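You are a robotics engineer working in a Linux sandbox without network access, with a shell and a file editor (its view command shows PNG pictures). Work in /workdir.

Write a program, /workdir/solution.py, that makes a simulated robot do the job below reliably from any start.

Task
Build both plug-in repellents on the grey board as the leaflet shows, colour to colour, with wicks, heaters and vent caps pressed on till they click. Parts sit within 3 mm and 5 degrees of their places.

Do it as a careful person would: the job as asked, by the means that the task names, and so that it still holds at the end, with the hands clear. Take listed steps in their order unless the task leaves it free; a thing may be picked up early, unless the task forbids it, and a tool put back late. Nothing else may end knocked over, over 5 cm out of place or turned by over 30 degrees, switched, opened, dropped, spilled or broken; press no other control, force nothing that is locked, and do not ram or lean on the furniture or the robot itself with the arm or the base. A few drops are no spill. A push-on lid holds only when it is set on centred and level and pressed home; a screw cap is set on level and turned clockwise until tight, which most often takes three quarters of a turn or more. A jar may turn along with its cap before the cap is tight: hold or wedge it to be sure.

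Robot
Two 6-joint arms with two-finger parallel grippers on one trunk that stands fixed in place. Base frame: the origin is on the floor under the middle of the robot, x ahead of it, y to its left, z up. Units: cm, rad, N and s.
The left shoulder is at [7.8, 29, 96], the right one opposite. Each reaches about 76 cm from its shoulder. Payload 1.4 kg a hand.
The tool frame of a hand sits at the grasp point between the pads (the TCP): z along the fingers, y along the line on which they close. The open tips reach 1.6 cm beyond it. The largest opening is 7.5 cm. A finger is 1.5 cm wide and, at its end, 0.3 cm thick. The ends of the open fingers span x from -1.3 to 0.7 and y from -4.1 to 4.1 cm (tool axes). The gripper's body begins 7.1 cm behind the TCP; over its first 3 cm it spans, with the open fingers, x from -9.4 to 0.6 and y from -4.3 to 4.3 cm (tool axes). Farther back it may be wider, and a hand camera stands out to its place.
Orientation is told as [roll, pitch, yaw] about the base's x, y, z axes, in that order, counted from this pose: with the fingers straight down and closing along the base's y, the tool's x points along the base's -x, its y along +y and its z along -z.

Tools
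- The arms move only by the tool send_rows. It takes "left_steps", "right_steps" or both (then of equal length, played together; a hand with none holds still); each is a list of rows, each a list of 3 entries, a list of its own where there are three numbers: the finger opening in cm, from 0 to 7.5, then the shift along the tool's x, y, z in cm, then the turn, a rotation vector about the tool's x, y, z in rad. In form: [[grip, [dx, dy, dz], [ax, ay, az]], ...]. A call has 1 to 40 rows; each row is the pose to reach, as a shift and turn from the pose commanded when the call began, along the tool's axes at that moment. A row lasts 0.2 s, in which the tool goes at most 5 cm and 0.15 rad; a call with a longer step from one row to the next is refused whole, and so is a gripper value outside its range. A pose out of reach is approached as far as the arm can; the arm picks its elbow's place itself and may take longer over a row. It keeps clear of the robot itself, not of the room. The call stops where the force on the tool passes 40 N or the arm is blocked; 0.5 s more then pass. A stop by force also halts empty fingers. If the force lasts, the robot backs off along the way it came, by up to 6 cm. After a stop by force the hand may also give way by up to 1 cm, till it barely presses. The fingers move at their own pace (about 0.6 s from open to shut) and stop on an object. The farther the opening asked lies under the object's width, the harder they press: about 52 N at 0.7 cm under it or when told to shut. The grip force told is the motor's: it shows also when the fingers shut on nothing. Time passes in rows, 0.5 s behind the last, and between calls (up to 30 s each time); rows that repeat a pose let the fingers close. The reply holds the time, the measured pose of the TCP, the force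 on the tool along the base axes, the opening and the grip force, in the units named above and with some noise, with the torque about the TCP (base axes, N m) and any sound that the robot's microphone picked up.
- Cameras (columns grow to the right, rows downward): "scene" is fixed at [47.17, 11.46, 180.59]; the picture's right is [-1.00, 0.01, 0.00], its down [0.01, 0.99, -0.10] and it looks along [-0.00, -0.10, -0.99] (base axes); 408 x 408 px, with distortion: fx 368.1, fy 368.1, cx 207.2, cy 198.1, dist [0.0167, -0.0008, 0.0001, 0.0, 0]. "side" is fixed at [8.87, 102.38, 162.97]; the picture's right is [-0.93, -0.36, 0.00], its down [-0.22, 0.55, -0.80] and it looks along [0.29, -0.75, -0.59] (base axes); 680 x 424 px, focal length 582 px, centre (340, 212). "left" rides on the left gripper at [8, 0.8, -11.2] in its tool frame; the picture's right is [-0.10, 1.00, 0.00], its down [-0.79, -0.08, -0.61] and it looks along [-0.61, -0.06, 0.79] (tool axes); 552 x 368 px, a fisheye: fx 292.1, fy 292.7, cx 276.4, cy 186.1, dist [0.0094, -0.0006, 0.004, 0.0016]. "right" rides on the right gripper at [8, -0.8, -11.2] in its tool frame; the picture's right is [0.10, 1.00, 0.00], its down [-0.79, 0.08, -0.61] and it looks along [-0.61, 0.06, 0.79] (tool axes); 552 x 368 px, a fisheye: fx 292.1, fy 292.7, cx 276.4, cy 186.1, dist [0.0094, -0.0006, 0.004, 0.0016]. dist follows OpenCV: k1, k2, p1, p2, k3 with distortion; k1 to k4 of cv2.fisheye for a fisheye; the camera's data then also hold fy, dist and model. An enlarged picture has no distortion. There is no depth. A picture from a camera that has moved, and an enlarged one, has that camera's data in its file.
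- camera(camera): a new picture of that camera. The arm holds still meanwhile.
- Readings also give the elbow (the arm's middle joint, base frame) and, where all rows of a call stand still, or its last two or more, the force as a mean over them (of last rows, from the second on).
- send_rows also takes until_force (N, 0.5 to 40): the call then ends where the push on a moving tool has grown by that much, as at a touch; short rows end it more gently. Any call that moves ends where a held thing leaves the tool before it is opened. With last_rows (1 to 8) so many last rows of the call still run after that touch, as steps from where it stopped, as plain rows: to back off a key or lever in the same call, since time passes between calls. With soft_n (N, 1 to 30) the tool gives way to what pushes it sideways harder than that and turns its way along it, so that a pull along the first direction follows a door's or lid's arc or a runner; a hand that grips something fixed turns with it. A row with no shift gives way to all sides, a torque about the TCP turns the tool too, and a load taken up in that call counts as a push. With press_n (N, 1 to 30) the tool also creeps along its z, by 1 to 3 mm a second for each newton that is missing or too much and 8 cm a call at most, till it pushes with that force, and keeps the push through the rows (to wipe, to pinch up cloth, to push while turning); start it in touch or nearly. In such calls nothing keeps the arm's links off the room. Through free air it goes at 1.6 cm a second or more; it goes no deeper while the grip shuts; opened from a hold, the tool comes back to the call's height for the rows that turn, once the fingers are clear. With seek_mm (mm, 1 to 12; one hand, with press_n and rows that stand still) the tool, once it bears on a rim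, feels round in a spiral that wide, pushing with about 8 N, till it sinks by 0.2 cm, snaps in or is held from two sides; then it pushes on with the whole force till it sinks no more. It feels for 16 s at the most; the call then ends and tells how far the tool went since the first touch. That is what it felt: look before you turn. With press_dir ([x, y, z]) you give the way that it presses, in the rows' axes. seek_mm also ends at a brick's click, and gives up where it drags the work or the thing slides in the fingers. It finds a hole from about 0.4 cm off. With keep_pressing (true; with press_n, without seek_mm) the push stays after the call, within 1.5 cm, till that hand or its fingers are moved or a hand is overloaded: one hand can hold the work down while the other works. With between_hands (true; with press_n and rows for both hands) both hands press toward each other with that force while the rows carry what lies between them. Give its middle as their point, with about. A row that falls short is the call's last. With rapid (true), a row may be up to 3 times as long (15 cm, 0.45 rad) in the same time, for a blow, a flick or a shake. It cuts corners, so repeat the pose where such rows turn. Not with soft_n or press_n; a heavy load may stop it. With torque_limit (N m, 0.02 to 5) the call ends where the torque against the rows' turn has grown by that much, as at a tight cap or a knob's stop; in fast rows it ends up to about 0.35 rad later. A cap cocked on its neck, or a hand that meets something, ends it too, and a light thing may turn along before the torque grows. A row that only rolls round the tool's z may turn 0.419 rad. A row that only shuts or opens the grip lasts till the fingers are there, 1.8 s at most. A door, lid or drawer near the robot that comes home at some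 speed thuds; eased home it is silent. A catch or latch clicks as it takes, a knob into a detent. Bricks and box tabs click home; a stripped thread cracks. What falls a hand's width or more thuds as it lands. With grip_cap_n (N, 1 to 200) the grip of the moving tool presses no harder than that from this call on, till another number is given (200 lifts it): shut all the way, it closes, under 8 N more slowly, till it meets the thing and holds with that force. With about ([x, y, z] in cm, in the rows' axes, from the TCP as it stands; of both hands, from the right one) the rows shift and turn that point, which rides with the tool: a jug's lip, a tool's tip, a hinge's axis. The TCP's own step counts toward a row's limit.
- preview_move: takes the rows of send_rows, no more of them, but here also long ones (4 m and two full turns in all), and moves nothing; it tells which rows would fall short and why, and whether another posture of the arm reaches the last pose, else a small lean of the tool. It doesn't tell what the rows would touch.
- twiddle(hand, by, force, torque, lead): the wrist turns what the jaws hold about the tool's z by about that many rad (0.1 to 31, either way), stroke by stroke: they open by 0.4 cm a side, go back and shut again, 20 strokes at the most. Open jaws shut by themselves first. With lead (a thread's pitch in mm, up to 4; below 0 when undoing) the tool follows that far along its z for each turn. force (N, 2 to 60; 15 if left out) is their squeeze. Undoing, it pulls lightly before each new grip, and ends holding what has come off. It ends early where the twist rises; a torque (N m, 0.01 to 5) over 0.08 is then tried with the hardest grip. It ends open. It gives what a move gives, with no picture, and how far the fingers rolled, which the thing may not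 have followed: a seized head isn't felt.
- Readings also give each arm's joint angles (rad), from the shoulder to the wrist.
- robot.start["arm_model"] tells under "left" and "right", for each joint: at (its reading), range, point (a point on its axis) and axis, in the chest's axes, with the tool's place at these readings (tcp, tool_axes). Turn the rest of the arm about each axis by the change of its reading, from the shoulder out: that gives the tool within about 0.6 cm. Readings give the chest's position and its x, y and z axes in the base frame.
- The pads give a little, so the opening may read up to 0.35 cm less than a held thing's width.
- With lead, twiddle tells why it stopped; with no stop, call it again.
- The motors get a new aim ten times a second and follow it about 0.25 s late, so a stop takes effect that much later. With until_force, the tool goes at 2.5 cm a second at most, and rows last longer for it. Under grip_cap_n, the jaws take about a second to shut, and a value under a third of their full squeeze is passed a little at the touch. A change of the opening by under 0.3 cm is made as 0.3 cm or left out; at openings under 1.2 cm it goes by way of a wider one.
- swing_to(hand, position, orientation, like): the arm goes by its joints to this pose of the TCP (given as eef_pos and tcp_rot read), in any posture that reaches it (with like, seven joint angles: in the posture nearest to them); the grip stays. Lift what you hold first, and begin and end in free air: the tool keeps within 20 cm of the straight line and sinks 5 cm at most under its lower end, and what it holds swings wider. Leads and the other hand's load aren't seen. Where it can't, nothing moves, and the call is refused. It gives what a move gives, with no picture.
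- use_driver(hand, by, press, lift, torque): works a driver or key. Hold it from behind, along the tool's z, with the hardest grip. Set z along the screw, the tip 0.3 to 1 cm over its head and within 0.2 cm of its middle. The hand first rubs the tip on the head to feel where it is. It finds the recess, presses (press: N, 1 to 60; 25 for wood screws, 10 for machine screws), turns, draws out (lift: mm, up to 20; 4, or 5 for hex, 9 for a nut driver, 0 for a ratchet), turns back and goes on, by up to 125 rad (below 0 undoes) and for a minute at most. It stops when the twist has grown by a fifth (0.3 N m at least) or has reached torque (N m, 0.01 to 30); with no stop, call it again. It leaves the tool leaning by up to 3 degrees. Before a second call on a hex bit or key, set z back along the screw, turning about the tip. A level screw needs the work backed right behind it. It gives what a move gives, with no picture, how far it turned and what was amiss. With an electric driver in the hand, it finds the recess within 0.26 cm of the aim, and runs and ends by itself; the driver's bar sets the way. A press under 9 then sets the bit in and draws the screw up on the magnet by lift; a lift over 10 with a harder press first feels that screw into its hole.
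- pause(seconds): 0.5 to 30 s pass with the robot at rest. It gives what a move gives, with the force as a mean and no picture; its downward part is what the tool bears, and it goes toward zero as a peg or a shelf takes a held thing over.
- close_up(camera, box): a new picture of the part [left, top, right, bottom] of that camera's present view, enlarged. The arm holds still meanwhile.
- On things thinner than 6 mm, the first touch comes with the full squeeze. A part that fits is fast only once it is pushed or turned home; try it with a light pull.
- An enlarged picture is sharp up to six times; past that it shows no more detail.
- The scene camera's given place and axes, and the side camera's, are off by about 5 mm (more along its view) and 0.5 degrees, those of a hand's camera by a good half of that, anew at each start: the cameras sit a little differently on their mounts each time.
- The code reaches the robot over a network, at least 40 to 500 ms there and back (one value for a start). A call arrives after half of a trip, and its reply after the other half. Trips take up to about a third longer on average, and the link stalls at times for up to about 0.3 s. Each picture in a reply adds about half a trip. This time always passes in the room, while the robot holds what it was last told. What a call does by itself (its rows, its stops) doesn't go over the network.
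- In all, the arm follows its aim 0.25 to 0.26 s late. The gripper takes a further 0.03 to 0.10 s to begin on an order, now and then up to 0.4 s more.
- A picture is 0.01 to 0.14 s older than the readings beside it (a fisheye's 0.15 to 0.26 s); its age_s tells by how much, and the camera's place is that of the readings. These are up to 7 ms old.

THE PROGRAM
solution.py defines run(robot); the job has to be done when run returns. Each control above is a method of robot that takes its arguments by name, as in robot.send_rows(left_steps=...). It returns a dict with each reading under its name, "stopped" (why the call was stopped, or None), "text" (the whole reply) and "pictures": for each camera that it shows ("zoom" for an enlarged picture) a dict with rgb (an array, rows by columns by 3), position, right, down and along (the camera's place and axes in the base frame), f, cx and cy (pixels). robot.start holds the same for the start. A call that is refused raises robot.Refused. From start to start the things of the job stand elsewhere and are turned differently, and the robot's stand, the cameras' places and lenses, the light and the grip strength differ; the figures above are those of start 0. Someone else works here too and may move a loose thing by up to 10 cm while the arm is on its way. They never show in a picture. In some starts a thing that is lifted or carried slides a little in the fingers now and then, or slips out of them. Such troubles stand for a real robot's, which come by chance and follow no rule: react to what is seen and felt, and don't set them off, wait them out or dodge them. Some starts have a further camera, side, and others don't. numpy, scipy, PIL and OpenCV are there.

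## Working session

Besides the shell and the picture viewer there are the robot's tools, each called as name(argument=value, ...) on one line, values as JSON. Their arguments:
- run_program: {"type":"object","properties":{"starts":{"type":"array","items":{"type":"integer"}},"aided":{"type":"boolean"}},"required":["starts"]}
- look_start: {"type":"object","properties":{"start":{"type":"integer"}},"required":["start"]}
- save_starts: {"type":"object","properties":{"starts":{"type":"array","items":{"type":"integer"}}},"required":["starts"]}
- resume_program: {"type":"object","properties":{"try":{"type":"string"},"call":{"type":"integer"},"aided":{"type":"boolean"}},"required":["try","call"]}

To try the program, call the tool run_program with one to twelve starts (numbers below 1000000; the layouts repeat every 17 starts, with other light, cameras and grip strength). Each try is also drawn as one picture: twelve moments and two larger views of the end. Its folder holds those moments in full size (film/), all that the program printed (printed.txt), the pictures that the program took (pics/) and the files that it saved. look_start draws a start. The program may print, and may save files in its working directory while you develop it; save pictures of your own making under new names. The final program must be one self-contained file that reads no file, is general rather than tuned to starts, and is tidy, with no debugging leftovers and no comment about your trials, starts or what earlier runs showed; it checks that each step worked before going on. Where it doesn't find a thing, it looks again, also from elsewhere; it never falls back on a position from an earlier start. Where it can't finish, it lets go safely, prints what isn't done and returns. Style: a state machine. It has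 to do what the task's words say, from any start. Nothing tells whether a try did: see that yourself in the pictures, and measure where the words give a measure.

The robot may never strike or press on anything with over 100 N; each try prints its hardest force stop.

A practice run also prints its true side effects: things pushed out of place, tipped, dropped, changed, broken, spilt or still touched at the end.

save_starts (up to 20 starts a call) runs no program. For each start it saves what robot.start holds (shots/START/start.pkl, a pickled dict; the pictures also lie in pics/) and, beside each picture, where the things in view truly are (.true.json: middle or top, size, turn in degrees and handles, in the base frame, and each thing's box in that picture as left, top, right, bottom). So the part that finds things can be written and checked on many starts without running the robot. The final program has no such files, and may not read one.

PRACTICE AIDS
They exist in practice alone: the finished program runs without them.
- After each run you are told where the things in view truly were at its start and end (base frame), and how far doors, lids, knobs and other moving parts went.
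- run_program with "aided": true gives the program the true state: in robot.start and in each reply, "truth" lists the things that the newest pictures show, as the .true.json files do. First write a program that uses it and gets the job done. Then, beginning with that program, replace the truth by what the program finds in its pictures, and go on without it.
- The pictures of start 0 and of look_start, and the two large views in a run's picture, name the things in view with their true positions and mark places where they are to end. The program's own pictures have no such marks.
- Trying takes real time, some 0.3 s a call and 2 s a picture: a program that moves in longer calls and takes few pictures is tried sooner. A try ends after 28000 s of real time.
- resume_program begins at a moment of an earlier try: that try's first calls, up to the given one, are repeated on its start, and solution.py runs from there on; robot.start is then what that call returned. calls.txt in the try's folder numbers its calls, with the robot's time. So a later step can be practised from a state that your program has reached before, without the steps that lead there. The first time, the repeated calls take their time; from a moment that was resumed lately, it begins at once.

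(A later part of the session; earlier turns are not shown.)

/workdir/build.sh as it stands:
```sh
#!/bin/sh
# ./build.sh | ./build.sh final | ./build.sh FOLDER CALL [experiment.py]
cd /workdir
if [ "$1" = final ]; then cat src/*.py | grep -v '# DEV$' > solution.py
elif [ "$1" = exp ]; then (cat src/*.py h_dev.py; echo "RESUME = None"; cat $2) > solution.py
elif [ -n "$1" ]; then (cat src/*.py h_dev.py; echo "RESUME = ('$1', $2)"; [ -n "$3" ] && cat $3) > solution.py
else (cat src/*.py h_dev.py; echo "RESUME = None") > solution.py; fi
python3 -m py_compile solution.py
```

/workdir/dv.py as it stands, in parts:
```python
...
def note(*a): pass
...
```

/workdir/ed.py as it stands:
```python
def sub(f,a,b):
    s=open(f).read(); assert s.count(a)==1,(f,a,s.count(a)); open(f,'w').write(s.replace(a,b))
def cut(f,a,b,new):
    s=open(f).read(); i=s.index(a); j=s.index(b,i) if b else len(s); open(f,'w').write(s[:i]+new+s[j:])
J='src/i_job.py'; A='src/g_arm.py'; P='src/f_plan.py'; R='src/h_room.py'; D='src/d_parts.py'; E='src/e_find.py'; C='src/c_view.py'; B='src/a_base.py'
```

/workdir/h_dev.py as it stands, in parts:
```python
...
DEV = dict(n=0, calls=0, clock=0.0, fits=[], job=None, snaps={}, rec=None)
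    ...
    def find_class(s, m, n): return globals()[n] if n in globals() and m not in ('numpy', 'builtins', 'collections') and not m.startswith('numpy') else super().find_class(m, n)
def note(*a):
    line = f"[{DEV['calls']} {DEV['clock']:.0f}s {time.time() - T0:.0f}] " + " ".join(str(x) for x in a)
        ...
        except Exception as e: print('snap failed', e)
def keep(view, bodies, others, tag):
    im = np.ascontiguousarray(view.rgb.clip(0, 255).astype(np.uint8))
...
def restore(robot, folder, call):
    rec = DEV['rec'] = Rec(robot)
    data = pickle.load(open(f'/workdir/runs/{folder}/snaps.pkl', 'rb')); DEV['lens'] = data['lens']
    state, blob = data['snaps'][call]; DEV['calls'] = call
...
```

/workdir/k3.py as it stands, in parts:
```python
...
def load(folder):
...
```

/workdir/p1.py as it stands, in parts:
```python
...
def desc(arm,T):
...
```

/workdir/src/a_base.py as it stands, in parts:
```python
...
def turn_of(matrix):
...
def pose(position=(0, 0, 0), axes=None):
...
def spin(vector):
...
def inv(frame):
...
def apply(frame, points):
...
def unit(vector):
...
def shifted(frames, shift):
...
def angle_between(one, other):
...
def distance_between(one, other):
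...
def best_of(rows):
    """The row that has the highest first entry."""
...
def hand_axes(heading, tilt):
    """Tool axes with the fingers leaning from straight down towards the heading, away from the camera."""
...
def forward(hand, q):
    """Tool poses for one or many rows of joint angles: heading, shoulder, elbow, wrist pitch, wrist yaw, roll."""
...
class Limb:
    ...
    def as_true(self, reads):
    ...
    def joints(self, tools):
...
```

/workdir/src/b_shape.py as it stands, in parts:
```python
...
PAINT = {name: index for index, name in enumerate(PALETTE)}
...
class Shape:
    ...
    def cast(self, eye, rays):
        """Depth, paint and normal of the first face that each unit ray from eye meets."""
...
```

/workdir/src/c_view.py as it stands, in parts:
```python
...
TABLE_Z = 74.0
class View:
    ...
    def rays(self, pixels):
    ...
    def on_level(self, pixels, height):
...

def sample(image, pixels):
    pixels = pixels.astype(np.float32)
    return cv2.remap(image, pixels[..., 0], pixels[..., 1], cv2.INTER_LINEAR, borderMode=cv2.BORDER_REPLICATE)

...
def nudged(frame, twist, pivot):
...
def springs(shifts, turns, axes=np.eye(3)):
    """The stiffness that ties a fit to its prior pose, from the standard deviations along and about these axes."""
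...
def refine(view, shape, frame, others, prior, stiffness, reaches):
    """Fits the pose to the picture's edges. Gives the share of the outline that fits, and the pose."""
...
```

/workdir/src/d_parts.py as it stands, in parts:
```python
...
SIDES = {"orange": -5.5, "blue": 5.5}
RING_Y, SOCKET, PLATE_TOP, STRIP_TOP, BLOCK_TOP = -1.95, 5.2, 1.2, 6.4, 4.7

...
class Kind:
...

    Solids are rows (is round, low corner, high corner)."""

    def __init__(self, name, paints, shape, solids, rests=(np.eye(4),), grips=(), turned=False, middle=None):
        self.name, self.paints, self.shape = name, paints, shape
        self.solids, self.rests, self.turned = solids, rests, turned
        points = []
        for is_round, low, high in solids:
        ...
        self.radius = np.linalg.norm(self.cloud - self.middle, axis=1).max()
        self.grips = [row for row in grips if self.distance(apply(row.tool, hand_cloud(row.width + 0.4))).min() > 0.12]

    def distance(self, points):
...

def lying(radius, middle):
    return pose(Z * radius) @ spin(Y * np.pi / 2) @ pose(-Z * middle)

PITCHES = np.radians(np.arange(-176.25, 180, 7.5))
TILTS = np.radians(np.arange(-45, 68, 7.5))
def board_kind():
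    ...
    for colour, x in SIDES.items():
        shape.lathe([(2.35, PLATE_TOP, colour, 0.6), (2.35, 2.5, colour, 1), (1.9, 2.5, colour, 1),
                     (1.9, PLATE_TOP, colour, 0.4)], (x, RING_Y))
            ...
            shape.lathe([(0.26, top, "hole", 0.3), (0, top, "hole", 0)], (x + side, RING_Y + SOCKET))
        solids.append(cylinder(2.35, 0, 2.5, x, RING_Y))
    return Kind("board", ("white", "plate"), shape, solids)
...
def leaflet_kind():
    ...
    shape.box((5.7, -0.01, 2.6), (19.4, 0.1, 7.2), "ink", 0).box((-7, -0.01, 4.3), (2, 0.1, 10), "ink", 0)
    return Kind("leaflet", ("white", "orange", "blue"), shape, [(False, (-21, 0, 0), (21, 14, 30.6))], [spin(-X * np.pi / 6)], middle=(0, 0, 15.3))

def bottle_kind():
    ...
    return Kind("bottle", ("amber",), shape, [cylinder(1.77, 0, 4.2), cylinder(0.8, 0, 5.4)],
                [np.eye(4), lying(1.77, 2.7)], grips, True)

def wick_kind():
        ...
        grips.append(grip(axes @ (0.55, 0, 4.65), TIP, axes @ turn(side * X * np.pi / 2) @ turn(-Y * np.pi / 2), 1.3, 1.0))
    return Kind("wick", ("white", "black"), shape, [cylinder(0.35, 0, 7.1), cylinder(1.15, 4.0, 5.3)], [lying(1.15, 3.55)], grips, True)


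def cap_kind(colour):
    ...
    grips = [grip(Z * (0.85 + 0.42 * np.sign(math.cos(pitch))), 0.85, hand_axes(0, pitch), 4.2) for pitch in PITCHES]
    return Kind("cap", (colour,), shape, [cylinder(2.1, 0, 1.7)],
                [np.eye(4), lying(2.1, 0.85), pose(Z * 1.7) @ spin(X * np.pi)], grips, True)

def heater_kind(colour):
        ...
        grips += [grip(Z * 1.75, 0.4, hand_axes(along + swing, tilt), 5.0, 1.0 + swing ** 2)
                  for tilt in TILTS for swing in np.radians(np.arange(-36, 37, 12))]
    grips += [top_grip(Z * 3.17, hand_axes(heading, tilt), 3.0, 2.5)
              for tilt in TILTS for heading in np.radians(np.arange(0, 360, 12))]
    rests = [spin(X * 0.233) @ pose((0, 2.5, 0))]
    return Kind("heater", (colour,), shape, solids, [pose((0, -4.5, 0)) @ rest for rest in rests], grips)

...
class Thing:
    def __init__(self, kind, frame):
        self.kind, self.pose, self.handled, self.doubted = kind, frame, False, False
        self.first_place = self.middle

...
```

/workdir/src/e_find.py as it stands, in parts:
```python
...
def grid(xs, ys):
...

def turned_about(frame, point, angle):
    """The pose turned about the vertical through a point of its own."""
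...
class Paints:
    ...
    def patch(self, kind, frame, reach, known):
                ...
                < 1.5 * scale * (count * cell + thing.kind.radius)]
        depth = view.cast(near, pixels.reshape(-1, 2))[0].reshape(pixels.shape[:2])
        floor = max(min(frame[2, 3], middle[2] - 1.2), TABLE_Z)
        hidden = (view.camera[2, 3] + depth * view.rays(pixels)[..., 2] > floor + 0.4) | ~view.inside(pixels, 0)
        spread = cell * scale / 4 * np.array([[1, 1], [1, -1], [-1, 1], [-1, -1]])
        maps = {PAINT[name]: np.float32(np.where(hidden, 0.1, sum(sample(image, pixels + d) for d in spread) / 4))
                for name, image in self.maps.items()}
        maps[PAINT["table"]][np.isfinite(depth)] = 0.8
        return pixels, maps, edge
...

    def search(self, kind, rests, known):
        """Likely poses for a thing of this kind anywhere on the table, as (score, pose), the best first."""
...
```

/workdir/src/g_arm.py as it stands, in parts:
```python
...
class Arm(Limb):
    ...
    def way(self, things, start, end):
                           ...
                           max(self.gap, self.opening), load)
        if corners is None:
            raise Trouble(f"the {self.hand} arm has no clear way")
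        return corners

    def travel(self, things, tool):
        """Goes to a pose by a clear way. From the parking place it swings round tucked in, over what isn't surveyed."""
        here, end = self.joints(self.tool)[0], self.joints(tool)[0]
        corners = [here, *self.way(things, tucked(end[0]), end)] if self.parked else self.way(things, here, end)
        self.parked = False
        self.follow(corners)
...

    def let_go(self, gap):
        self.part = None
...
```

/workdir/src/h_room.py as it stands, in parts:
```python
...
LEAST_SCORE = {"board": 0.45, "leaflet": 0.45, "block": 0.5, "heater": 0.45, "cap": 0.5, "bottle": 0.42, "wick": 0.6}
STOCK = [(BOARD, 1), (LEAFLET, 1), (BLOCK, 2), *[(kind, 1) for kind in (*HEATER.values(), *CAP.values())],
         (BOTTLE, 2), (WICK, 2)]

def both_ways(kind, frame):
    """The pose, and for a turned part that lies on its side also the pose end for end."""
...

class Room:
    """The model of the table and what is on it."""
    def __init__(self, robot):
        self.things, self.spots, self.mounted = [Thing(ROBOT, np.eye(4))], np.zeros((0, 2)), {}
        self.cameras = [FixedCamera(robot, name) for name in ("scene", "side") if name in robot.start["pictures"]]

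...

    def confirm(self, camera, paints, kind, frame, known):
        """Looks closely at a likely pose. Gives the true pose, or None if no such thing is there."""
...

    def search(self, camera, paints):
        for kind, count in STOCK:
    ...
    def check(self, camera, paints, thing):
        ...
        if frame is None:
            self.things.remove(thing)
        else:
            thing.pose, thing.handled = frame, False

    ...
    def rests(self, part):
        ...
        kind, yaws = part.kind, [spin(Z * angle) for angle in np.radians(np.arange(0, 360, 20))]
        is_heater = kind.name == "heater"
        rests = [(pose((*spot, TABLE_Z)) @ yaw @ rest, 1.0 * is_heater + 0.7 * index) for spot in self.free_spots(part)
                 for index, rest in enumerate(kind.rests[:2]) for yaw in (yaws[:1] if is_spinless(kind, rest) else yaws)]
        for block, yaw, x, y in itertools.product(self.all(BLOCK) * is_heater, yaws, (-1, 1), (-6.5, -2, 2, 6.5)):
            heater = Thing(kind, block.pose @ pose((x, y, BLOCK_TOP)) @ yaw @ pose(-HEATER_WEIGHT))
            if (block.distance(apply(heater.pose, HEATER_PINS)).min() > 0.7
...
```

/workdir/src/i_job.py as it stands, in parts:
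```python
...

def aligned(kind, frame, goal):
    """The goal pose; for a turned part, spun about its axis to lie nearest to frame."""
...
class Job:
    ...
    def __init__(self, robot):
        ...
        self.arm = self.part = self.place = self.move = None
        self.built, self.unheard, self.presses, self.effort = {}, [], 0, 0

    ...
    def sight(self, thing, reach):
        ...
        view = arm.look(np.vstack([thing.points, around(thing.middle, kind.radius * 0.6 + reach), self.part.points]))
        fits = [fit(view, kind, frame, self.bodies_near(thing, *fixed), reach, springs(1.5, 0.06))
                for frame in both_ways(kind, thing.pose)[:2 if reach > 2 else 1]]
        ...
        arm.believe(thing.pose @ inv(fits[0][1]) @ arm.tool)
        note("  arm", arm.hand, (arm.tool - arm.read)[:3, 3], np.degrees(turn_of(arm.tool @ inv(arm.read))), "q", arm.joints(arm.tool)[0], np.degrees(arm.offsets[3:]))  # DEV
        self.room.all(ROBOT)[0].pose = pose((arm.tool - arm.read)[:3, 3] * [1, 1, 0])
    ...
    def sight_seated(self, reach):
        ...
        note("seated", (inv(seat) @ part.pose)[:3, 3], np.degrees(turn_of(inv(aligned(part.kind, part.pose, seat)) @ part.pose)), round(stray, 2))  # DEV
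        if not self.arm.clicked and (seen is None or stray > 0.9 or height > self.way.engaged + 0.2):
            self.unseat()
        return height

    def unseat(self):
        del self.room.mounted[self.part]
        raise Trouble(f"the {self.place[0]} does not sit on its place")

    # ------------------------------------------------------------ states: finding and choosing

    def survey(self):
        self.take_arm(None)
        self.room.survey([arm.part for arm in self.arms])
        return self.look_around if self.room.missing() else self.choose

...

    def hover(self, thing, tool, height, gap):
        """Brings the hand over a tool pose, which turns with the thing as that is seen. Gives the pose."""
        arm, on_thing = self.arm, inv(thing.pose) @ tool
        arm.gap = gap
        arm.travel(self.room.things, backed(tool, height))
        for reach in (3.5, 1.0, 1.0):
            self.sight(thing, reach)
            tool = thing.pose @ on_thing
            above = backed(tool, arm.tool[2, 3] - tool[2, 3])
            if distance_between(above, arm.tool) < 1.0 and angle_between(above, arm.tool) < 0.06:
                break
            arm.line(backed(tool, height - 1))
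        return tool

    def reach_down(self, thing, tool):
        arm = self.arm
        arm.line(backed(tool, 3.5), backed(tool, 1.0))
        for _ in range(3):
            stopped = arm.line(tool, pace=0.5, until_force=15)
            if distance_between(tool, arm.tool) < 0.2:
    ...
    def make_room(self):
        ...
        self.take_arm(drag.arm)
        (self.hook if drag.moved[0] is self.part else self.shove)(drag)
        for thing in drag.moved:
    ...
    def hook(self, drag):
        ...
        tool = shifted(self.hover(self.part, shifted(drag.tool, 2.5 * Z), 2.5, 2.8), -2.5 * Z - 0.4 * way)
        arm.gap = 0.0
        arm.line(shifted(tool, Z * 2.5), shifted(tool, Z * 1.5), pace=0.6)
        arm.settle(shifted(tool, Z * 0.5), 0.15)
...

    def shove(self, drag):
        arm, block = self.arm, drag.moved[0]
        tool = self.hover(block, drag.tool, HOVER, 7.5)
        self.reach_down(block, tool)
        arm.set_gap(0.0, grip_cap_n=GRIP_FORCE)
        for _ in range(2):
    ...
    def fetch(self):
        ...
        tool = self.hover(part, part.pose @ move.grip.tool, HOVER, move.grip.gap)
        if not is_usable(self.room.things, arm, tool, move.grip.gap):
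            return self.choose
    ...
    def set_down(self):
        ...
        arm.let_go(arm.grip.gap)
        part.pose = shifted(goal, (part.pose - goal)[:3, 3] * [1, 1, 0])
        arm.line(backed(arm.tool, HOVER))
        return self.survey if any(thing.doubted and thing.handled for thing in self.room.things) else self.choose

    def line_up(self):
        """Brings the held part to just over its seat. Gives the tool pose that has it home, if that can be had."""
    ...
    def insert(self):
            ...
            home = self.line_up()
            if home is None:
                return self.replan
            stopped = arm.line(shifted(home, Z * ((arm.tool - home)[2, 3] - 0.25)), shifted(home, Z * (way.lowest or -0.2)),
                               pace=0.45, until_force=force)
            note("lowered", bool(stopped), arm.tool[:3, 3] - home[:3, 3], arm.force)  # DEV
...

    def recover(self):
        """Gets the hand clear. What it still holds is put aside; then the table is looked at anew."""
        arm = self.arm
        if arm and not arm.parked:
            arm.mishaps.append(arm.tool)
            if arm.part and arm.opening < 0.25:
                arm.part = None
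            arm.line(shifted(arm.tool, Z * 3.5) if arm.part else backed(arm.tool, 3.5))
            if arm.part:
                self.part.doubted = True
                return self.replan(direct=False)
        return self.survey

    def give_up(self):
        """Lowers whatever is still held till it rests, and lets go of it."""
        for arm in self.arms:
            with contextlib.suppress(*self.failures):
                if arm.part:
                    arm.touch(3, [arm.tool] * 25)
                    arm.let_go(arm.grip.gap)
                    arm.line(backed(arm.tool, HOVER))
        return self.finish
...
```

View /tmp/m.png

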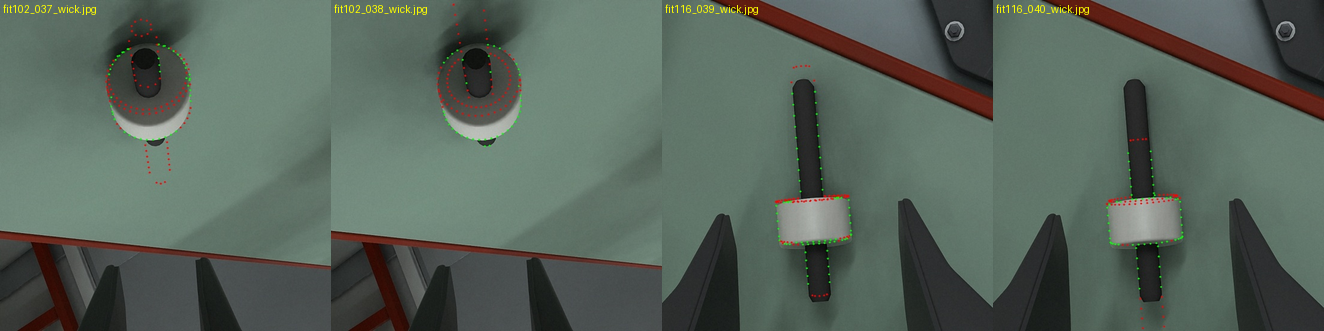

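```bash
cd /workdir && cp -r src src_025 && cat > e1.py <<'EOF'
from ed import *
# ---- rests as rotation vectors
sub(D,'''    Solids are rows (is round, low corner, high corner)."""

    def __init__(self, name, paints, shape, solids, rests=(np.eye(4),), grips=(), turned=False, middle=None):
        self.name, self.paints, self.shape = name, paints, shape
        self.solids, self.rests, self.turned = solids, rests, turned
''','''    Solids are rows (is round, low corner, high corner); rests are rotation vectors, the usual one first."""

    def __init__(self, name, paints, shape, solids, rests=(0 * Z,), grips=(), turned=False, middle=None):
        self.name, self.paints, self.shape, self.solids, self.turned = name, paints, shape, solids, turned
''')
sub(D,'''        self.grips = [row for row in grips if''','''        self.rests = [shifted(rest, -np.r_[apply(rest, self.middle)[:2], apply(rest, shape.marks[:, :3])[:, 2].min(initial=0)])
                      for rest in map(spin, rests)]
        self.grips = [row for row in grips if''')
cut(D,'def lying(','PITCHES =','')
sub(D,'[spin(-X * np.pi / 6)], middle','[-X * np.pi / 6],\n                middle')
sub(D,'[np.eye(4), lying(1.77, 2.7)], grips, True)','[0 * Z, Y * np.pi / 2], grips, True)')
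sub(D,'''cylinder(1.15, 4.0, 5.3)], [lying(1.15, 3.55)], grips, True)''','''cylinder(1.15, 4.0, 5.3)],
                [Y * np.pi / 2, Y * (np.pi / 2 - 0.2)], grips, True)''')
sub(D,'''[cylinder(2.1, 0, 1.7)],
                [np.eye(4), lying(2.1, 0.85), pose(Z * 1.7) @ spin(X * np.pi)], grips, True)''','''[cylinder(2.1, 0, 1.7)], [0 * Z, Y * np.pi / 2, X * np.pi], grips, True)''')
sub(D,'''                  for tilt in TILTS for swing in np.radians(np.arange(-36, 37, 12))]
''','''                  for tilt in TILTS for swing in np.radians(np.arange(-36, 37, 12))]
        grips += [grip(Z * 1.5, 0.4, hand_axes(along, pitch), 5.0, 1.5) for pitch in PITCHES if abs(pitch) > 0.8]
''')
sub(D,'''    rests = [spin(X * 0.233) @ pose((0, 2.5, 0))]
    return Kind("heater", (colour,), shape, solids, [pose((0, -4.5, 0)) @ rest for rest in rests], grips)''','''    rests = [X * 0.233, -X * np.pi / 2, X * (np.pi + 0.245), *(unit((-0.111, side, 0)) * np.pi / 2 for side in (-1, 1))]
    return Kind("heater", (colour,), shape, solids, rests, grips)''')
sub(D,'''    def __init__(self, kind, frame):
        self.kind, self.pose, self.handled, self.doubted = kind, frame, False, False
''','''    """A handled thing has to be looked at anew; of a doubted one it is not known for sure how it lies."""

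    def __init__(self, kind, frame, doubted=False):
        self.kind, self.pose, self.handled, self.doubted = kind, frame, False, doubted
''')
# ---- finder
cut(E,'    def search(self, kind, rests, known):',None,'''    def match_rest(self, kind, rest, foot, reach, known):
        """The best match for a thing that has this rest, turned any way, near a place."""
        angles = [0] if is_spinless(kind, rest) else range(-165, -14, 15) if kind is LEAFLET else range(0, 360, 15)
        return self.match(kind, [pose(foot) @ spin(Z * math.radians(angle)) @ rest for angle in angles], reach, known)

    def search(self, kind, rests, known, level=TABLE_Z):
        """Likely poses, as (score, pose), for a thing of this kind anywhere at a level. The best comes first."""
        view, cell, picked = self.view, max(5.0, 0.6 * kind.radius), []
        span = 2 * int(kind.radius * view.f / (view.camera[2, 3] - level) / 1.5) + 1
        seeds = self.maps[kind.paints[0]] > 0.6
        for name in kind.paints + ("table",) * (level == TABLE_Z):
            seeds &= cv2.dilate(cv2.blur(self.maps[name], (2, 2)), np.ones((span, span), np.uint8)) > 0.55
        pixels = np.argwhere(seeds)[:, ::-1].astype(float)
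        pixels = pixels[::len(pixels) // 6000 + 1]
        pixels = pixels[view.heights([thing.body for thing in known], pixels) < level + 0.4]
        spots = view.on_level(pixels, level + apply(rests[0], kind.middle)[2])[:, :2]
        spots = spots[((spots > WORK_AREA[0]) & (spots < WORK_AREA[1])).all(1)]
        found = [self.match_rest(kind, rest, (*spot, level), 0.75 * cell, known)
                 for spot in cell * np.unique(np.round(spots / cell), axis=0) for rest in rests]
        for score, frame in sorted(found, key=lambda row: -row[0])[:10]:
            if all(np.linalg.norm(apply(frame, kind.middle) - apply(other, kind.middle)) > 0.6 * kind.radius
                   for _, other in picked):
                picked.append(self.polish(kind, frame, 0.15 * kind.radius + 0.5, known))
        return [(score, frame) for score, frame in sorted(picked, key=lambda row: -row[0])
                if all(thing.distance(apply(frame, kind.cloud)).min() > -1.2 for thing in known)]
''')
sub(E,'''        depth = view.cast(near, pixels.reshape(-1, 2))[0].reshape(pixels.shape[:2])
        floor = max(min(frame[2, 3], middle[2] - 1.2), TABLE_Z)
        hidden = (view.camera[2, 3] + depth * view.rays(pixels)[..., 2] > floor + 0.4) | ~view.inside(pixels, 0)
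''','''        heights = view.heights(near, pixels.reshape(-1, 2)).reshape(pixels.shape[:2])
        hidden = (heights > floor_of(kind, frame) + 0.4) | ~view.inside(pixels, 0)
''')
sub(E,'''[np.isfinite(depth)] = 0.8''','''[np.isfinite(heights)] = 0.8''')
sub(E,'''def turned_about(''','''def floor_of(kind, frame):
    """The level that a thing stands on; a heater's pins may hang lower."""
    return max(apply(frame, np.maximum(kind.cloud, [-np.inf, -np.inf, 0]))[:, 2].min(), TABLE_Z)


def turned_about(''')
sub(C,'''

def sample(image''','''
    def heights(self, bodies, pixels):
        """How high the faces are that the bodies show at these pixels."""
        return self.camera[2, 3] + self.cast(bodies, pixels)[0] * np.minimum(self.rays(pixels)[:, 2], -1e-3)


def sample(image''')
# ---- room
cut(R,'def both_ways(','class Room','''def both_ways(kind, frame, standing=False):
    """The pose, and for a turned part that lies on its side, or else stands, also the pose end for end."""
    other = frame @ pose(kind.middle) @ spin(X * np.pi) @ pose(-kind.middle)
    return [frame, other] if kind.turned and (standing or abs(frame[2, 2]) < 0.7) else [frame]


def tipped(kind, frame, tilt):
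    return nudged(frame, np.r_[0, 0, 0, tilt], apply(frame, kind.middle))


def lowered(things, kind, frame):
    """The pose let down, from a little above, till it bears on the table or on a thing that it more than grazes."""
    points, graze = apply(frame, kind.cloud), 0.4
    drops = np.linspace(2.0, TABLE_Z - points[:, 2].min(), 60)
    inside = np.zeros((len(drops), len(points)), bool)
    for thing in things:
        if thing.distance(points).min() < kind.radius:
            sunk = points + np.outer(drops - graze, Z)[:, None]
            inside |= thing.distance(sunk.reshape(-1, 3)).reshape(inside.shape) < -graze
    return shifted(frame, Z * drops[np.r_[(inside & ~inside[0]).any(1)[1:], True].argmax()])


def settled(things, kind, frame):
    """The lowest of the poses that a thing can tip to on what is under it."""
    tilts = grid(*[np.linspace(-0.4, 0.4, 9)] * 2).reshape(-1, 2)
    frames = [lowered(things, kind, tipped(kind, frame, (*tilt, 0))) for tilt in tilts]
    return frames[np.argmin([apply(frame, kind.middle)[2] for frame in frames] + 0.3 * np.abs(tilts).sum(1))]


def levelled(kind, frame):
    """The pose tipped into one of the thing's rests, if it is near to one."""
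    ups = [rest[2, :3] for rest in kind.rests]
    ups = [np.r_[unit(frame[2, :2]) * np.hypot(*up[:2]), up[2]] for up in ups] if kind.turned else ups
    up = frame[:3, :3] @ max(ups, key=lambda up: up @ frame[2, :3])
    return tipped(kind, frame, np.cross(up, Z)) if up[2] > math.cos(0.11) else frame


''')
sub(R,'''        self.things, self.spots, self.mounted = [Thing(ROBOT, np.eye(4))], np.zeros((0, 2)), {}
''','''        self.things, self.spots, self.mounted, self.lost = [Thing(ROBOT, np.eye(4))], np.zeros((0, 2)), {}, set()
''')
cut(R,'    def confirm(','    def search(self, camera','''    def forget(self, thing):
        """Drops a thing from the model. A part that is lost may turn up anywhere, and lie any way."""
        self.things.remove(thing)
        self.mounted.pop(thing, None)
        if thing.kind.name in SEATS:
            self.lost.add(thing.kind)

    def confirm(self, camera, paints, kind, frame, known, any_way=False):
        """Looks closely at a likely pose. Gives the true pose, or None if no such thing is there."""
        middle, grain = apply(frame, kind.middle), max(kind.radius / 14, 0.3)
        if kind is not LEAFLET:
            paints = Paints(camera.look(around(middle, kind.radius + 3.5)), paints.table)
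        starts, foot, found = both_ways(kind, frame), (*middle[:2], floor_of(kind, frame)), []
        starts += [paints.match_rest(kind, rest, foot, 3.0, known)[1] for rest in kind.rests if any_way]
        for start in starts:
            score, frame = paints.polish(kind, start, 2.5, known)
            frame = settled(known, kind, frame) if any_way and score > LEAST_SCORE[kind.name] else frame
            share, frame = refine(paints.view, kind.shape, frame, [thing.body for thing in known], frame,
                                  springs((grain, grain, 0.01), (0.001, 0.001, 0.1)), grain * np.array([1.5, 1, 0.6, 0.4]))
            note("confirm", kind.name, round(score, 2), round(share, 2), apply(frame, kind.middle), frame[2, :3])  # DEV
            if score > LEAST_SCORE[kind.name] and share > 0.25:
                found.append((score + 0.5 * share, frame))
        return best_of(found)[1] if found else None

    def candidates(self, camera, paints, kind):
        """Lists of (score, pose) for a kind of thing, from its likeliest places and rests to the less likely ones."""
        if kind.name == "heater":
            yield sorted((paints.polish(kind, block.pose @ spin(Z * angle) @ HEATER_ON_BLOCK, 2, self.things)
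                          for block in self.all(BLOCK) for angle in (0, np.pi)), key=lambda row: -row[0])
        yield paints.search(kind, kind.rests[:1], self.things)
        if kind.rests[1:]:
            self.lost.add(kind)
            yield paints.search(kind, kind.rests[1:], self.things)
            for below, height in ((BOARD, PLATE_TOP), (BOARD, RING_TOP), (BLOCK, BLOCK_TOP), (BOARD, STRIP_TOP)):
                for thing in self.all(below):
                    close = Paints(camera.look(around(thing.middle, below.radius + 3)), paints.table)
                    yield close.search(kind, kind.rests, self.things, TABLE_Z + height)

    def find(self, camera, paints, kind, count):
        """Searches an overview till count things of the kind are known."""
        for found in self.candidates(camera, paints, kind):
            for score, frame in found[:count + 2]:
                vacant = all(thing.distance(apply(frame, kind.cloud)).min() > -1.2 for thing in self.all(kind))
                if score > 0.8 * LEAST_SCORE[kind.name] and vacant:
                    frame = self.confirm(camera, paints, kind, frame, self.things, kind in self.lost)
                    self.things += [Thing(kind, frame, kind in self.lost)] if frame is not None else []
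                if len(self.all(kind)) == count:
                    return

''')
sub(R,'''            self.things.remove(thing)
        else:
            thing.pose, thing.handled''','''            self.forget(thing)
        else:
            thing.pose, thing.handled''')
sub(R,'''        is_heater = kind.name == "heater"
        rests = [(pose((*spot, TABLE_Z)) @ yaw @ rest, 1.0 * is_heater + 0.7 * index) for spot in self.free_spots(part)
                 for index, rest in enumerate(kind.rests[:2]) for yaw in (yaws[:1] if is_spinless(kind, rest) else yaws)]
        for block, yaw, x, y in itertools.product(self.all(BLOCK) * is_heater, yaws, (-1, 1), (-6.5, -2, 2, 6.5)):
''','''        rests = [(pose((*spot, TABLE_Z)) @ yaw @ rest, cost) for spot in self.free_spots(part)
                 for rest, cost in zip(kind.rests, REST_COSTS[kind.name]) for yaw in (yaws[:1] if is_spinless(kind, rest) else yaws)]
        for block, yaw, x, y in itertools.product(self.all(BLOCK) * (kind.name == "heater"), yaws, (-1, 1), (-6.5, -2, 2, 6.5)):
''')
sub(R,'''STOCK = [''','''REST_COSTS = {"bottle": (0.0, 0.7), "wick": (0.3, 0.0), "heater": (1.0, 6.0), "cap": (0.0, 0.7)}
STOCK = [''')
sub(D,'''RING_Y, SOCKET, PLATE_TOP, STRIP_TOP, BLOCK_TOP = -1.95, 5.2, 1.2, 6.4, 4.7''','''RING_Y, SOCKET, PLATE_TOP, RING_TOP, STRIP_TOP, BLOCK_TOP = -1.95, 5.2, 1.2, 2.5, 6.4, 4.7''')
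sub(D,'''(2.35, 2.5, colour, 1), (1.9, 2.5, colour, 1),''','''(2.35, RING_TOP, colour, 1), (1.9, RING_TOP, colour, 1),''')
sub(D,'''cylinder(2.35, 0, 2.5, x''','''cylinder(2.35, 0, RING_TOP, x''')
# ---- arm
sub(A,'''        here, end = self.joints(self.tool)[0], self.joints(tool)[0]
        corners = [here, *self.way(things, tucked(end[0]), end)] if self.parked else self.way(things, here, end)
''','''        here, end = self.joints(self.tool)[0], self.joints(tool)[0]
        corners = [here, *self.way(things, tucked(end[0]), end)] if self.parked else self.way(things, here, end)
''')
sub(A,'''        if corners is None:
            raise''','''        if corners is None:
            self.mishaps.append(self.as_true(forward(self.hand, end)))
            raise''')
sub(A,'''    def let_go(self, gap):''','''    def still_holds(self):
        """Lets the fingers come to rest, and tells whether they have anything left between them."""
        part, self.part = self.part, None
        self.set_gap(0.0)
        self.part = part if self.opening > 0.25 else None
        return self.part is not None

    def let_go(self, gap):''')
# ---- job
cut(J,'        fits = [fit(view, kind, frame','        note("  arm"','''        others, stiffness = self.bodies_near(thing, *fixed), springs(1.5, 0.06)
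        is_loose = thing.doubted and kind.name in SEATS
        share, seen = (fit_loose if is_loose else fit)(view, kind, thing.pose, others, reach, stiffness)
        offset = apply(seen, kind.middle) - thing.middle
        note("sight", kind.name, is_loose, round(share, 2), offset, np.degrees(turn_of(seen @ inv(thing.pose))), seen[2, :3])  # DEV
        if share < 0.45 or (np.linalg.norm(offset) > 3.6 and not thing.doubted):
            thing.handled = thing.doubted = True
            if is_loose:
                self.room.forget(thing)
            raise Trouble(f"the {kind.name} is not where it was")
        if is_loose:
            frame = shifted(levelled(kind, seen), -offset * (seen[:3, 2] @ thing.pose[:3, 2] > 0))
            thing.pose, thing.doubted = lowered(self.room.without(thing), kind, frame), False
        elif thing is not self.room.board:
            thing.pose = turned_about(thing.pose, kind.middle, turn_of(seen @ inv(thing.pose))[2])
        arm.believe(thing.pose @ inv(seen) @ arm.tool)
''')
sub(J,'''def aligned(''','''def fit_loose(view, kind, frame, others, reach, stiffness):
    """Like fit, for a part that may lie tipped, or the other way round."""
    across = unit(np.cross(Z, frame[:3, 2])) if abs(frame[2, 2]) < 0.9 else X
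    tilts = [0 * Z] + [angle * axis for axis in (across, np.cross(Z, across)) for angle in (0.22, -0.22)]
    best = (0.0, frame)
    for tilt in tilts[:3 if kind.turned and abs(frame[2, 2]) < 0.7 else 5]:
        for start in both_ways(kind, frame, True):
            share, seen = fit(view, kind, tipped(kind, start, tilt), others, reach, stiffness)
            best = best_of([best, (share, seen), fit(view, kind, seen, others, 0.8, stiffness)])
        if best[0] > 0.8:
            break
    return best


def aligned(''')
sub(J,'''        if not self.arm.clicked and (seen is None or stray > 0.9 or height > self.way.engaged + 0.2):
            self.unseat()
        return height

    def unseat(self):
        del self.room.mounted[self.part]
''','''        if not self.arm.clicked and (seen is None or stray > 0.9 or height > self.way.engaged + 0.2):
            self.unseat(seen is not None)
        return height

    def unseat(self, is_seen=True):
        del self.room.mounted[self.part]
        if not is_seen:
            self.room.forget(self.part)
''')
sub(J,'''        self.take_arm(None)
        self.room.survey(''','''        self.take_arm(None)
        self.is_upset = False
        self.room.survey(''')
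sub(J,'''self.built, self.unheard, self.presses, self.effort = {}, [], 0, 0''','''self.built, self.unheard, self.presses, self.effort, self.is_upset = {}, [], 0, 0, False''')
cut(J,'    def hover(','    def reach_down','''    def hover(self, thing, tool, height, gap):
        """Brings the hand over a tool pose, which turns with the thing as that is seen.

        Gives the pose, or None if the thing turns out to lie in another way."""
        arm, on_thing, up = self.arm, inv(thing.pose) @ tool, thing.pose[2, :3]
        arm.gap = gap
        arm.travel(self.room.things, backed(tool, height))
        for reach in (3.5, 1.0, 1.0):
            self.sight(thing, reach)
            if np.linalg.norm(thing.pose[2, :3] - up) > 0.1 or angle_between(thing.pose @ on_thing, tool) > 0.8:
                return None
            tool = thing.pose @ on_thing
            above = backed(tool, arm.tool[2, 3] - tool[2, 3])
            if distance_between(above, arm.tool) < 1.0 and angle_between(above, arm.tool) < 0.06:
                break
            arm.line(backed(tool, height - 1))
        return tool

''')
cut(J,'''        (self.hook if drag.moved''','''        arm.gap = 0.0
        arm.line(shifted(tool, Z * 2.5)''','''        is_hook = drag.moved[0] is self.part
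        tool = self.hover(drag.moved[0], drag.tool, 5.0, 2.8 if is_hook else 7.5)
        if tool is None:
            return self.choose
        (self.hook if is_hook else self.shove)(drag, tool)
        for thing in drag.moved:
            thing.pose, thing.handled = shifted(thing.pose, drag.shift), True
        return self.survey

    def hook(self, drag, tool):
        """The finger weaves at first, to drop into the hole."""
        arm, way = self.arm, unit(drag.shift)
        tool = shifted(tool, -0.4 * way)
''')
sub(J,'''    def shove(self, drag):
        arm, block = self.arm, drag.moved[0]
        tool = self.hover(block, drag.tool, HOVER, 7.5)
        self.reach_down(block, tool)
''','''    def shove(self, drag, tool):
        arm = self.arm
        self.reach_down(drag.moved[0], tool)
''')
sub(J,'''        if not is_usable(self.room.things, arm, tool, move.grip.gap):''','''        if tool is None or not is_usable(self.room.things, arm, tool, move.grip.gap):''')
sub(J,'''        part.pose = shifted(goal, (part.pose - goal)[:3, 3] * [1, 1, 0])
        arm.line(backed(arm.tool, HOVER))
        return self.survey if any(thing.doubted and thing.handled for thing in self.room.things) else self.choose
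''','''        part.pose = shifted(goal, (part.pose - goal)[:3, 3] * [1, 1, 0])
        part.doubted = self.is_upset or part.kind is WICK
        arm.line(backed(arm.tool, HOVER))
        return self.survey if self.is_upset else self.choose
''')
cut(J,'    def recover(self):','    def give_up','''    def recover(self):
        """Gets the hand clear. What it still holds is put aside; then the table is looked at anew.

        A part that has fallen from just over its seat is looked for there first."""
        arm, self.is_upset = self.arm, True
        if not arm or arm.parked:
            return self.survey
        arm.mishaps.append(arm.tool)
        part, seat = arm.part, arm.part and self.seat(*self.place)
        if part and arm.still_holds():
            arm.line(shifted(arm.tool, Z * 3.5))
            return self.replan(direct=False)
        if part and misfit(part, seat)[0] < 1.0:
            self.room.mount(part, aligned(part.kind, part.pose, shifted(seat, Z * self.way.engaged / 2)))
            arm.gap, arm.clicked = 2.8, False
        elif part:
            self.room.forget(part)
        arm.line(backed(arm.tool, 3.5))
        return self.verify if part in self.room.mounted else self.survey

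''')
EOF
python3 e1.py && ./build.sh && python3 - <<'EOF'
from dv import *
for k in (BOTTLE,WICK,CAP['blue'],HEATER['blue'],LEAFLET,BOARD,BLOCK):
    print(k.name,len(k.grips),[ (apply(r,k.middle).round(2).tolist(), round(apply(r,k.cloud)[:,2].min(),2), round(floor_of(k,shifted(r,Z*80))-80,2)) for r in k.rests])
EOF
cat p1.py; grep -n "no clear way" -B12 runs/025_start96/notes.txt | head -40 | cut -c1-160
```

```text
bottle 64 [([0.0, 0.0, 2.7], np.float64(0.0), np.float64(0.0)), ([0.0, 0.0, 1.77], np.float64(-0.0), np.float64(-0.0))]
wick 139 [([0.0, 0.0, 1.15], np.float64(0.0), np.float64(0.0)), ([0.0, 0.0, 1.04], np.float64(-0.01), np.float64(-0.01))]
cap 48 [([0.0, 0.0, 0.85], np.float64(0.0), np.float64(0.0)), ([0.0, 0.0, 2.1], np.float64(0.0), np.float64(0.0)), ([0.0, 0.0, 0.85], np.float64(0.0), np.float64(0.0))]
heater 800 [([0.0, 0.0, 2.08], np.float64(-0.0), np.float64(0.02)), ([0.0, 0.0, 4.65], np.float64(-0.05), np.float64(-0.05)), ([0.0, 0.0, 2.55], np.float64(-0.05), np.float64(-0.05)), ([0.0, 0.0, 2.26], np.float64(-0.04), np.float64(-0.04)), ([0.0, 0.0, 2.26], np.float64(-0.04), np.float64(-0.04))]
leaflet 0 [([0.0, 0.0, 13.25], np.float64(-7.0), -6.0)]
board 0 [([0.0, 0.0, 3.2], np.float64(0.0), np.float64(0.0))]
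block 52 [([0.0, 0.0, 2.35], np.float64(0.0), np.float64(0.0))]
from lay import *
ARMS=[Limb(h) for h in HANDS]
def polar(hand, tool):
    x, y, _ = tool[:3, 3] - BASE[hand]
    bank, pitch, heading = Rotation.from_matrix(tool[:3, :3] @ np.diag([-1.0, 1.0, -1.0])).as_euler("xyz")
    bearing = math.atan2(y, x)
    return np.array([bearing, math.hypot(x, y), tool[2, 3], math.remainder(heading - bearing, 2 * np.pi), -pitch, bank])
def desc(arm,T):
    p=polar(arm.hand,T); q,m=arm.joints(T); return f"r{p[1]:.0f} h{np.degrees(p[3]):.0f} t{np.degrees(p[4]):.0f} b{np.degrees(p[5]):.0f} m{m:.2f}"
if __name__=='__main__':
  only=os.environ.get('ONLY')
  for s in [int(a) for a in sys.argv[1:]]:
    room=layout(s); board=room.all(BOARD)[0]; print('layout',s)
    for name,kinds in STEPS.items():
        done=[]
        for n in range(2):
            seats={c:board.pose@pose((SIDES[c],RING_Y,SEATS[name].height)) for c in SIDES if c not in done}
            opts=[(plan_move(room.things,ARMS,p,seats[c],room.rests(p)),p,c) for c in seats for p in room.all(kinds[c]) if p not in done]
            opts=[(m.cost if m else 1e3,m,p,c) for m,p,c in opts]
            _,m,part,colour=min(opts,key=lambda o:1.01*o[0]+min([k for k,_,p,c in opts if p is not o[2] and c!=o[3]],default=0))
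            done+=[part,colour]; seat=seats[colour]
            line=f'  {name} {colour[0]}:'; cost=m.cost if m else 99
            for k in range(4):
                t0=time.time(); m=plan_move(room.things,ARMS,part,seat,room.rests(part))
                if m is None or m.awkwardness>8 and k==0:
                    line+=f' NONE r{min(np.linalg.norm((part.middle-b)[:2]) for b in BASE.values()):.0f}'; cost=99
                    d=plan_drag(room.things,ARMS,part,room.overhang)
                    if d is None and m is None: break
                    if d is None or m and d.cost>m.awkwardness: continue
                    line+=f' drag c{d.cost:.1f} {d.moved[0].kind.name} {desc(d.arm,d.tool)} q{d.arm.joints(d.tool)[0].round(2)} {d.shift.round(1)} {time.time()-t0:.0f}s'
                    for t in d.moved: t.pose=shifted(t.pose,d.shift)
                    continue
                a,b=m.start@m.grip.tool,m.goal@m.grip.tool
                w=plan_way([t for t in room.things if t is not part],m.arm,m.arm.joints(shifted(a,Z*HOVER))[0],m.arm.joints(shifted(b,Z*(SEATS[name].clear if m.seated else HOVER)))[0],m.grip.width,apply(inv(m.grip.tool),part.kind.cloud))
                line+=f' [{m.arm.hand[0]} c{m.cost:.1f} w{m.grip.width} {desc(m.arm,a)} > {desc(m.arm,b)} way {"NONE" if w is None else len(way_through(m.arm.hand,w))}]'
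                if w is None: cost=99
                part.pose=m.goal
                if m.seated: break
            part.pose=seat
            if name!='bottle':
                h,T=plan_press(room.things,ARMS,part,m and m.arm); line+=' press '+(f'{h.hand[0]} {desc(h,T)}' if h else 'NONE')
                if not h: cost=99
            if not only or cost>float(only): print(line,flush=True)
80-[54 98s 473] measure False 0.82
81-[54 98s 473] held [-0.08  0.    0.1 ] [ 0.07 -1.13 -0.17]
82-[54 98s 473] align [-0.34 -0.24  1.28] 0.42
83-[56 100s 487] sight board [0.74] [0.09 0.35 0.25] [ 0.74 -0.67  0.32]
84-[56 100s 487]   arm right [ 0.87 -0.47 -1.52] [-4.51  0.53  2.16] q [ 0.59  0.94  1.2   0.26 -0.44 -0.37] [ 4.42  1.47 -3.12]
85-[56 100s 488] measure False 0.65
86-[56 100s 488] measure False 0.58
87-[56 100s 488] measure False 0.87
88-[56 100s 488] held [-0.67 -0.01  0.46] [  0.06 -16.66  -0.11]
89-[56 100s 488] align [0.16 0.06 0.93] 1.22
90-[56 100s 488] state replan
91-[56 100s 489] state carry
92:[56 100s 490] TROUBLE the right arm has no clear way
--
381-[218 471s 1898] check block 0.77 [-0.09  0.17  0.  ]
382-[218 471s 1898] check block 0.78 [0. 0. 0.]
383-[219 471s 1900] confirm heater 0.89 0.95 [66.47 18.33 79.7 ]
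384-[219 471s 1900] check heater 0.79 [-0.15  0.22  0.  ]
385-[219 471s 1900] check heater 0.8 [0. 0. 0.]
386-[219 471s 1900] check cap 0.84 [0. 0. 0.]
387-[219 471s 1900] check cap 0.92 [0. 0. 0.]
388-[219 471s 1900] check wick 0.84 [0. 0. 0.]
389-[219 471s 1900] state choose
390-[219 471s 1916] choose ('wick', 'orange') [77.87 21.62 75.15] [30.6] ('left', 0.7, False)
391-[219 471s 1916] state make_room
392-[219 471s 1917] state fetch
393:[219 471s 1917] TROUBLE the left arm has no clear way
--
396-[220 471s 1953] check board 0.66 [0. 0. 0.]
397-[220 471s 1953] check block 0.78 [0. 0. 0.]
398-[220 471s 1953] check block 0.77 [0. 0. 0.]
399-[220 471s 1953] check heater 0.8 [0. 0. 0.]
400-[220 471s 1953] check heater 0.8 [0. 0. 0.]
401-[220 471s 1953] check cap 0.83 [0. 0. 0.]
402-[220 471s 1953] check cap 0.92 [0. 0. 0.]
403-[220 471s 1953] check wick 0.85 [0. 0. 0.]
404-[220 471s 1953] state choose
405-[220 471s 1964] choose ('wick', 'orange') [77.87 21.62 75.15] [30.6] ('left', 0.7, False)
406-[220 471s 1964] state make_room
407-[220 471s 1964] state fetch
```

```bash
cd /workdir && cat > e2.py <<'EOF'
from ed import *
sub(C,'''    def heights(self, bodies, pixels):
        """How high the faces are that the bodies show at these pixels."""
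        return self.camera[2, 3] + self.cast(bodies, pixels)[0] * np.minimum(self.rays(pixels)[:, 2], -1e-3)
''','''    def faces(self, bodies, pixels):
        """The height and the paint of what the bodies show at these pixels."""
        depth, paint, _ = (row.reshape(*pixels.shape[:-1], -1) for row in self.cast(bodies, pixels.reshape(-1, 2)))
        return self.camera[2, 3] + depth[..., 0] * np.minimum(self.rays(pixels)[..., 2], -1e-3), paint[..., 0]
''')
sub(C,'''        depth, paint, _ = (row.reshape(*pixels.shape[:-1], -1) for row in self.cast(bodies, pixels.reshape(-1, 2)))
        return self.camera[2, 3] + depth[..., 0] * np.minimum(self.rays(pixels)[..., 2], -1e-3), paint[..., 0]
''','''        depth, paint = (row.reshape(pixels.shape[:-1]) for row in self.cast(bodies, pixels.reshape(-1, 2))[:2])
        return self.camera[2, 3] + depth * np.minimum(self.rays(pixels)[..., 2], -1e-3), paint
''')
sub(E,'view.heights([thing.body for thing in known], pixels) <','view.faces([thing.body for thing in known], pixels)[0] <')
sub(E,'''        heights = view.heights(near, pixels.reshape(-1, 2)).reshape(pixels.shape[:2])
''','''        heights, paint = view.faces(near, pixels)
''')
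sub(E,'''        maps[PAINT["table"]][np.isfinite(heights)] = 0.8
''','''        for name in (*SIDES, "amber"):
            maps[PAINT[name]][paint == PAINT[name]] = 0.1
        maps[PAINT["table"]][np.isfinite(heights)] = 0.8
''')
sub(R,'''            self.lost.add(kind)
            yield paints.search(kind, kind.rests[1:], self.things)
''','''            yield paints.search(kind, kind.rests[1:], self.things)
        if kind in self.lost:
''')
sub(J,'''            if home is None:
                return self.replan
''','''            if home is None:
                arm.line(shifted(arm.tool, Z * 3.0))
                return self.replan
''')
EOF
python3 e2.py && cat > sn.py <<'EOF'
from dv import *
import io
exec(open('/workdir/h_dev.py').read().replace("def note(","def note_(").replace("def keep(","def keep_("))
np.set_printoptions(precision=2,suppress=True,linewidth=170)
class Fake:
    class Refused(Exception): pass
    start={'pictures':{}}
def snap(folder,call,state=None):
    data=pickle.load(open(f'/workdir/runs/{folder}/snaps.pkl','rb'))
    call=max(k for k in data['snaps'] if k<=call)
    job,st=restore(Fake(),folder,call); return job,st
EOF
cat > p8.py <<'EOF'
from sn import *
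from p1 import desc
job,st=snap('025_start96',219); print(st)
room=job.room; room.lost=set(); part=room.all(WICK); part=[p for p in part if p not in room.mounted][0]
for a in job.arms: a.mishaps=[]
m=plan_move(room.things,job.arms,part,job.seat(*job.place),room.rests(part))
arm=m.arm; tool=m.start@m.grip.tool; print(m.cost,m.awkwardness,desc(arm,tool),arm.joints(tool))
for h in (0,2,4,5.5): 
    T=backed(tool,h); print(h,arm.joints(T),hand_room(room.things,arm,T,m.grip.gap))
end=arm.joints(backed(tool,HOVER))[0]; start=tucked(end[0]); gap=m.grip.gap
ends=arm.as_true(forward(arm.hand, np.array([start, end])))
for g in (gap,7.5):
  for rise,pull in itertools.product((0,6,15,22),(0,5,12)):
        rises = np.maximum(ends[:, 2, 3].min() + rise - ends[:, 2, 3], 0)
        corners = [start, drawn_back(arm.hand, start, rises[0], pull), drawn_back(arm.hand, end, rises[1], pull), end]
        tools = arm.as_true(way_through(arm.hand, corners, 0.4))
        away = np.linalg.norm(tools[:, None, :3, 3] - ends[:, :3, 3], axis=2).min(1)
        slack = np.minimum(0.3 * away, 1.8)[:, None]
        a,b=hand_room(room.things, arm, tools, g, slack); r=np.minimum(a,b); i=r.argmin()
        print(g,rise,pull,round(r.min(),2),round(r[0],2),round(r[-1],2),i,len(r),tools[i,:3,3],round(a[i],2),round(b[i],2))
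EOF
python3 p8.py
```

```text
survey
30.629318891279617 18.312130705450652 r69 h-62 t49 b27 m0.07 (array([-0.04,  1.46,  0.56,  0.25,  0.41,  0.76]), np.float64(0.06591758466270506))
0 (array([-0.04,  1.46,  0.56,  0.25,  0.41,  0.76]), np.float64(0.06591758466270506)) (np.float64(0.7396606287664572), np.float64(1.0226790704699027))
2 (array([-0.04,  1.37,  0.66,  0.23,  0.41,  0.76]), np.float64(0.11360030417979772)) (np.float64(6.690868146216504), np.float64(2.3706719796205316))
4 (array([-0.05,  1.3 ,  0.73,  0.23,  0.4 ,  0.75]), np.float64(0.1538618765623653)) (np.float64(12.710229407321417), np.float64(3.261899000700142))
5.5 (array([-0.06,  1.25,  0.77,  0.24,  0.4 ,  0.75]), np.float64(0.1790789336937621)) (np.float64(12.11438247018298), np.float64(3.6118233173227163))
1.7 0 0 2.85 11.74 3.61 32 37 [71.79 23.72 85.83] 2.85 2.86
1.7 0 5 0.48 11.7 3.61 33 41 [69.19 23.48 81.08] 0.48 0.83
1.7 0 12 -0.35 11.63 3.61 31 43 [64.76 23.73 81.13] -0.35 1.0
1.7 6 0 2.96 11.75 3.61 34 38 [73.58 23.23 84.56] 3.58 2.96
1.7 6 5 2.05 11.68 3.61 30 37 [69.33 23.47 86.58] 2.05 2.66
1.7 6 12 1.09 11.61 3.61 29 39 [66.36 23.64 85.84] 1.09 2.75
1.7 15 0 2.95 11.79 3.61 36 40 [73.49 23.24 84.49] 3.55 2.95
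1.7 15 5 2.9 11.76 3.61 35 39 [73.11 23.26 84.45] 3.38 2.9
1.7 15 12 2.69 11.68 3.61 32 37 [71.76 23.33 85.71] 2.69 2.69
1.7 22 0 2.95 11.8 3.61 37 41 [73.47 23.24 84.49] 3.54 2.95
1.7 22 5 2.94 11.8 3.61 37 41 [73.46 23.24 84.52] 3.53 2.94
1.7 22 12 2.88 11.73 3.61 35 39 [72.97 23.27 84.42] 3.31 2.88
7.5 0 0 -0.62 11.74 -0.62 36 37 [73.73 23.22 81.07] 2.31 -0.62
7.5 0 5 -0.94 11.7 -0.62 36 41 [71.76 23.33 81.09] -0.94 -0.32
7.5 0 12 -0.93 11.63 -0.62 38 43 [71.74 23.34 81.14] -0.93 -0.26
7.5 6 0 -0.62 11.75 -0.62 37 38 [73.73 23.22 81.07] 2.31 -0.62
7.5 6 5 -0.62 11.68 -0.62 36 37 [73.73 23.22 81.07] 2.31 -0.62
7.5 6 12 -0.62 11.61 -0.62 38 39 [73.73 23.22 81.07] 2.31 -0.62
7.5 15 0 -0.62 11.79 -0.62 39 40 [73.73 23.22 81.07] 2.31 -0.62
7.5 15 5 -0.62 11.76 -0.62 38 39 [73.73 23.22 81.07] 2.31 -0.62
7.5 15 12 -0.62 11.68 -0.62 36 37 [73.73 23.22 81.07] 2.31 -0.62
7.5 22 0 -0.62 11.8 -0.62 40 41 [73.73 23.22 81.07] 2.31 -0.62
7.5 22 5 -0.62 11.8 -0.62 40 41 [73.73 23.22 81.07] 2.31 -0.62
7.5 22 12 -0.62 11.73 -0.62 38 39 [73.73 23.22 81.07] 2.31 -0.62
```

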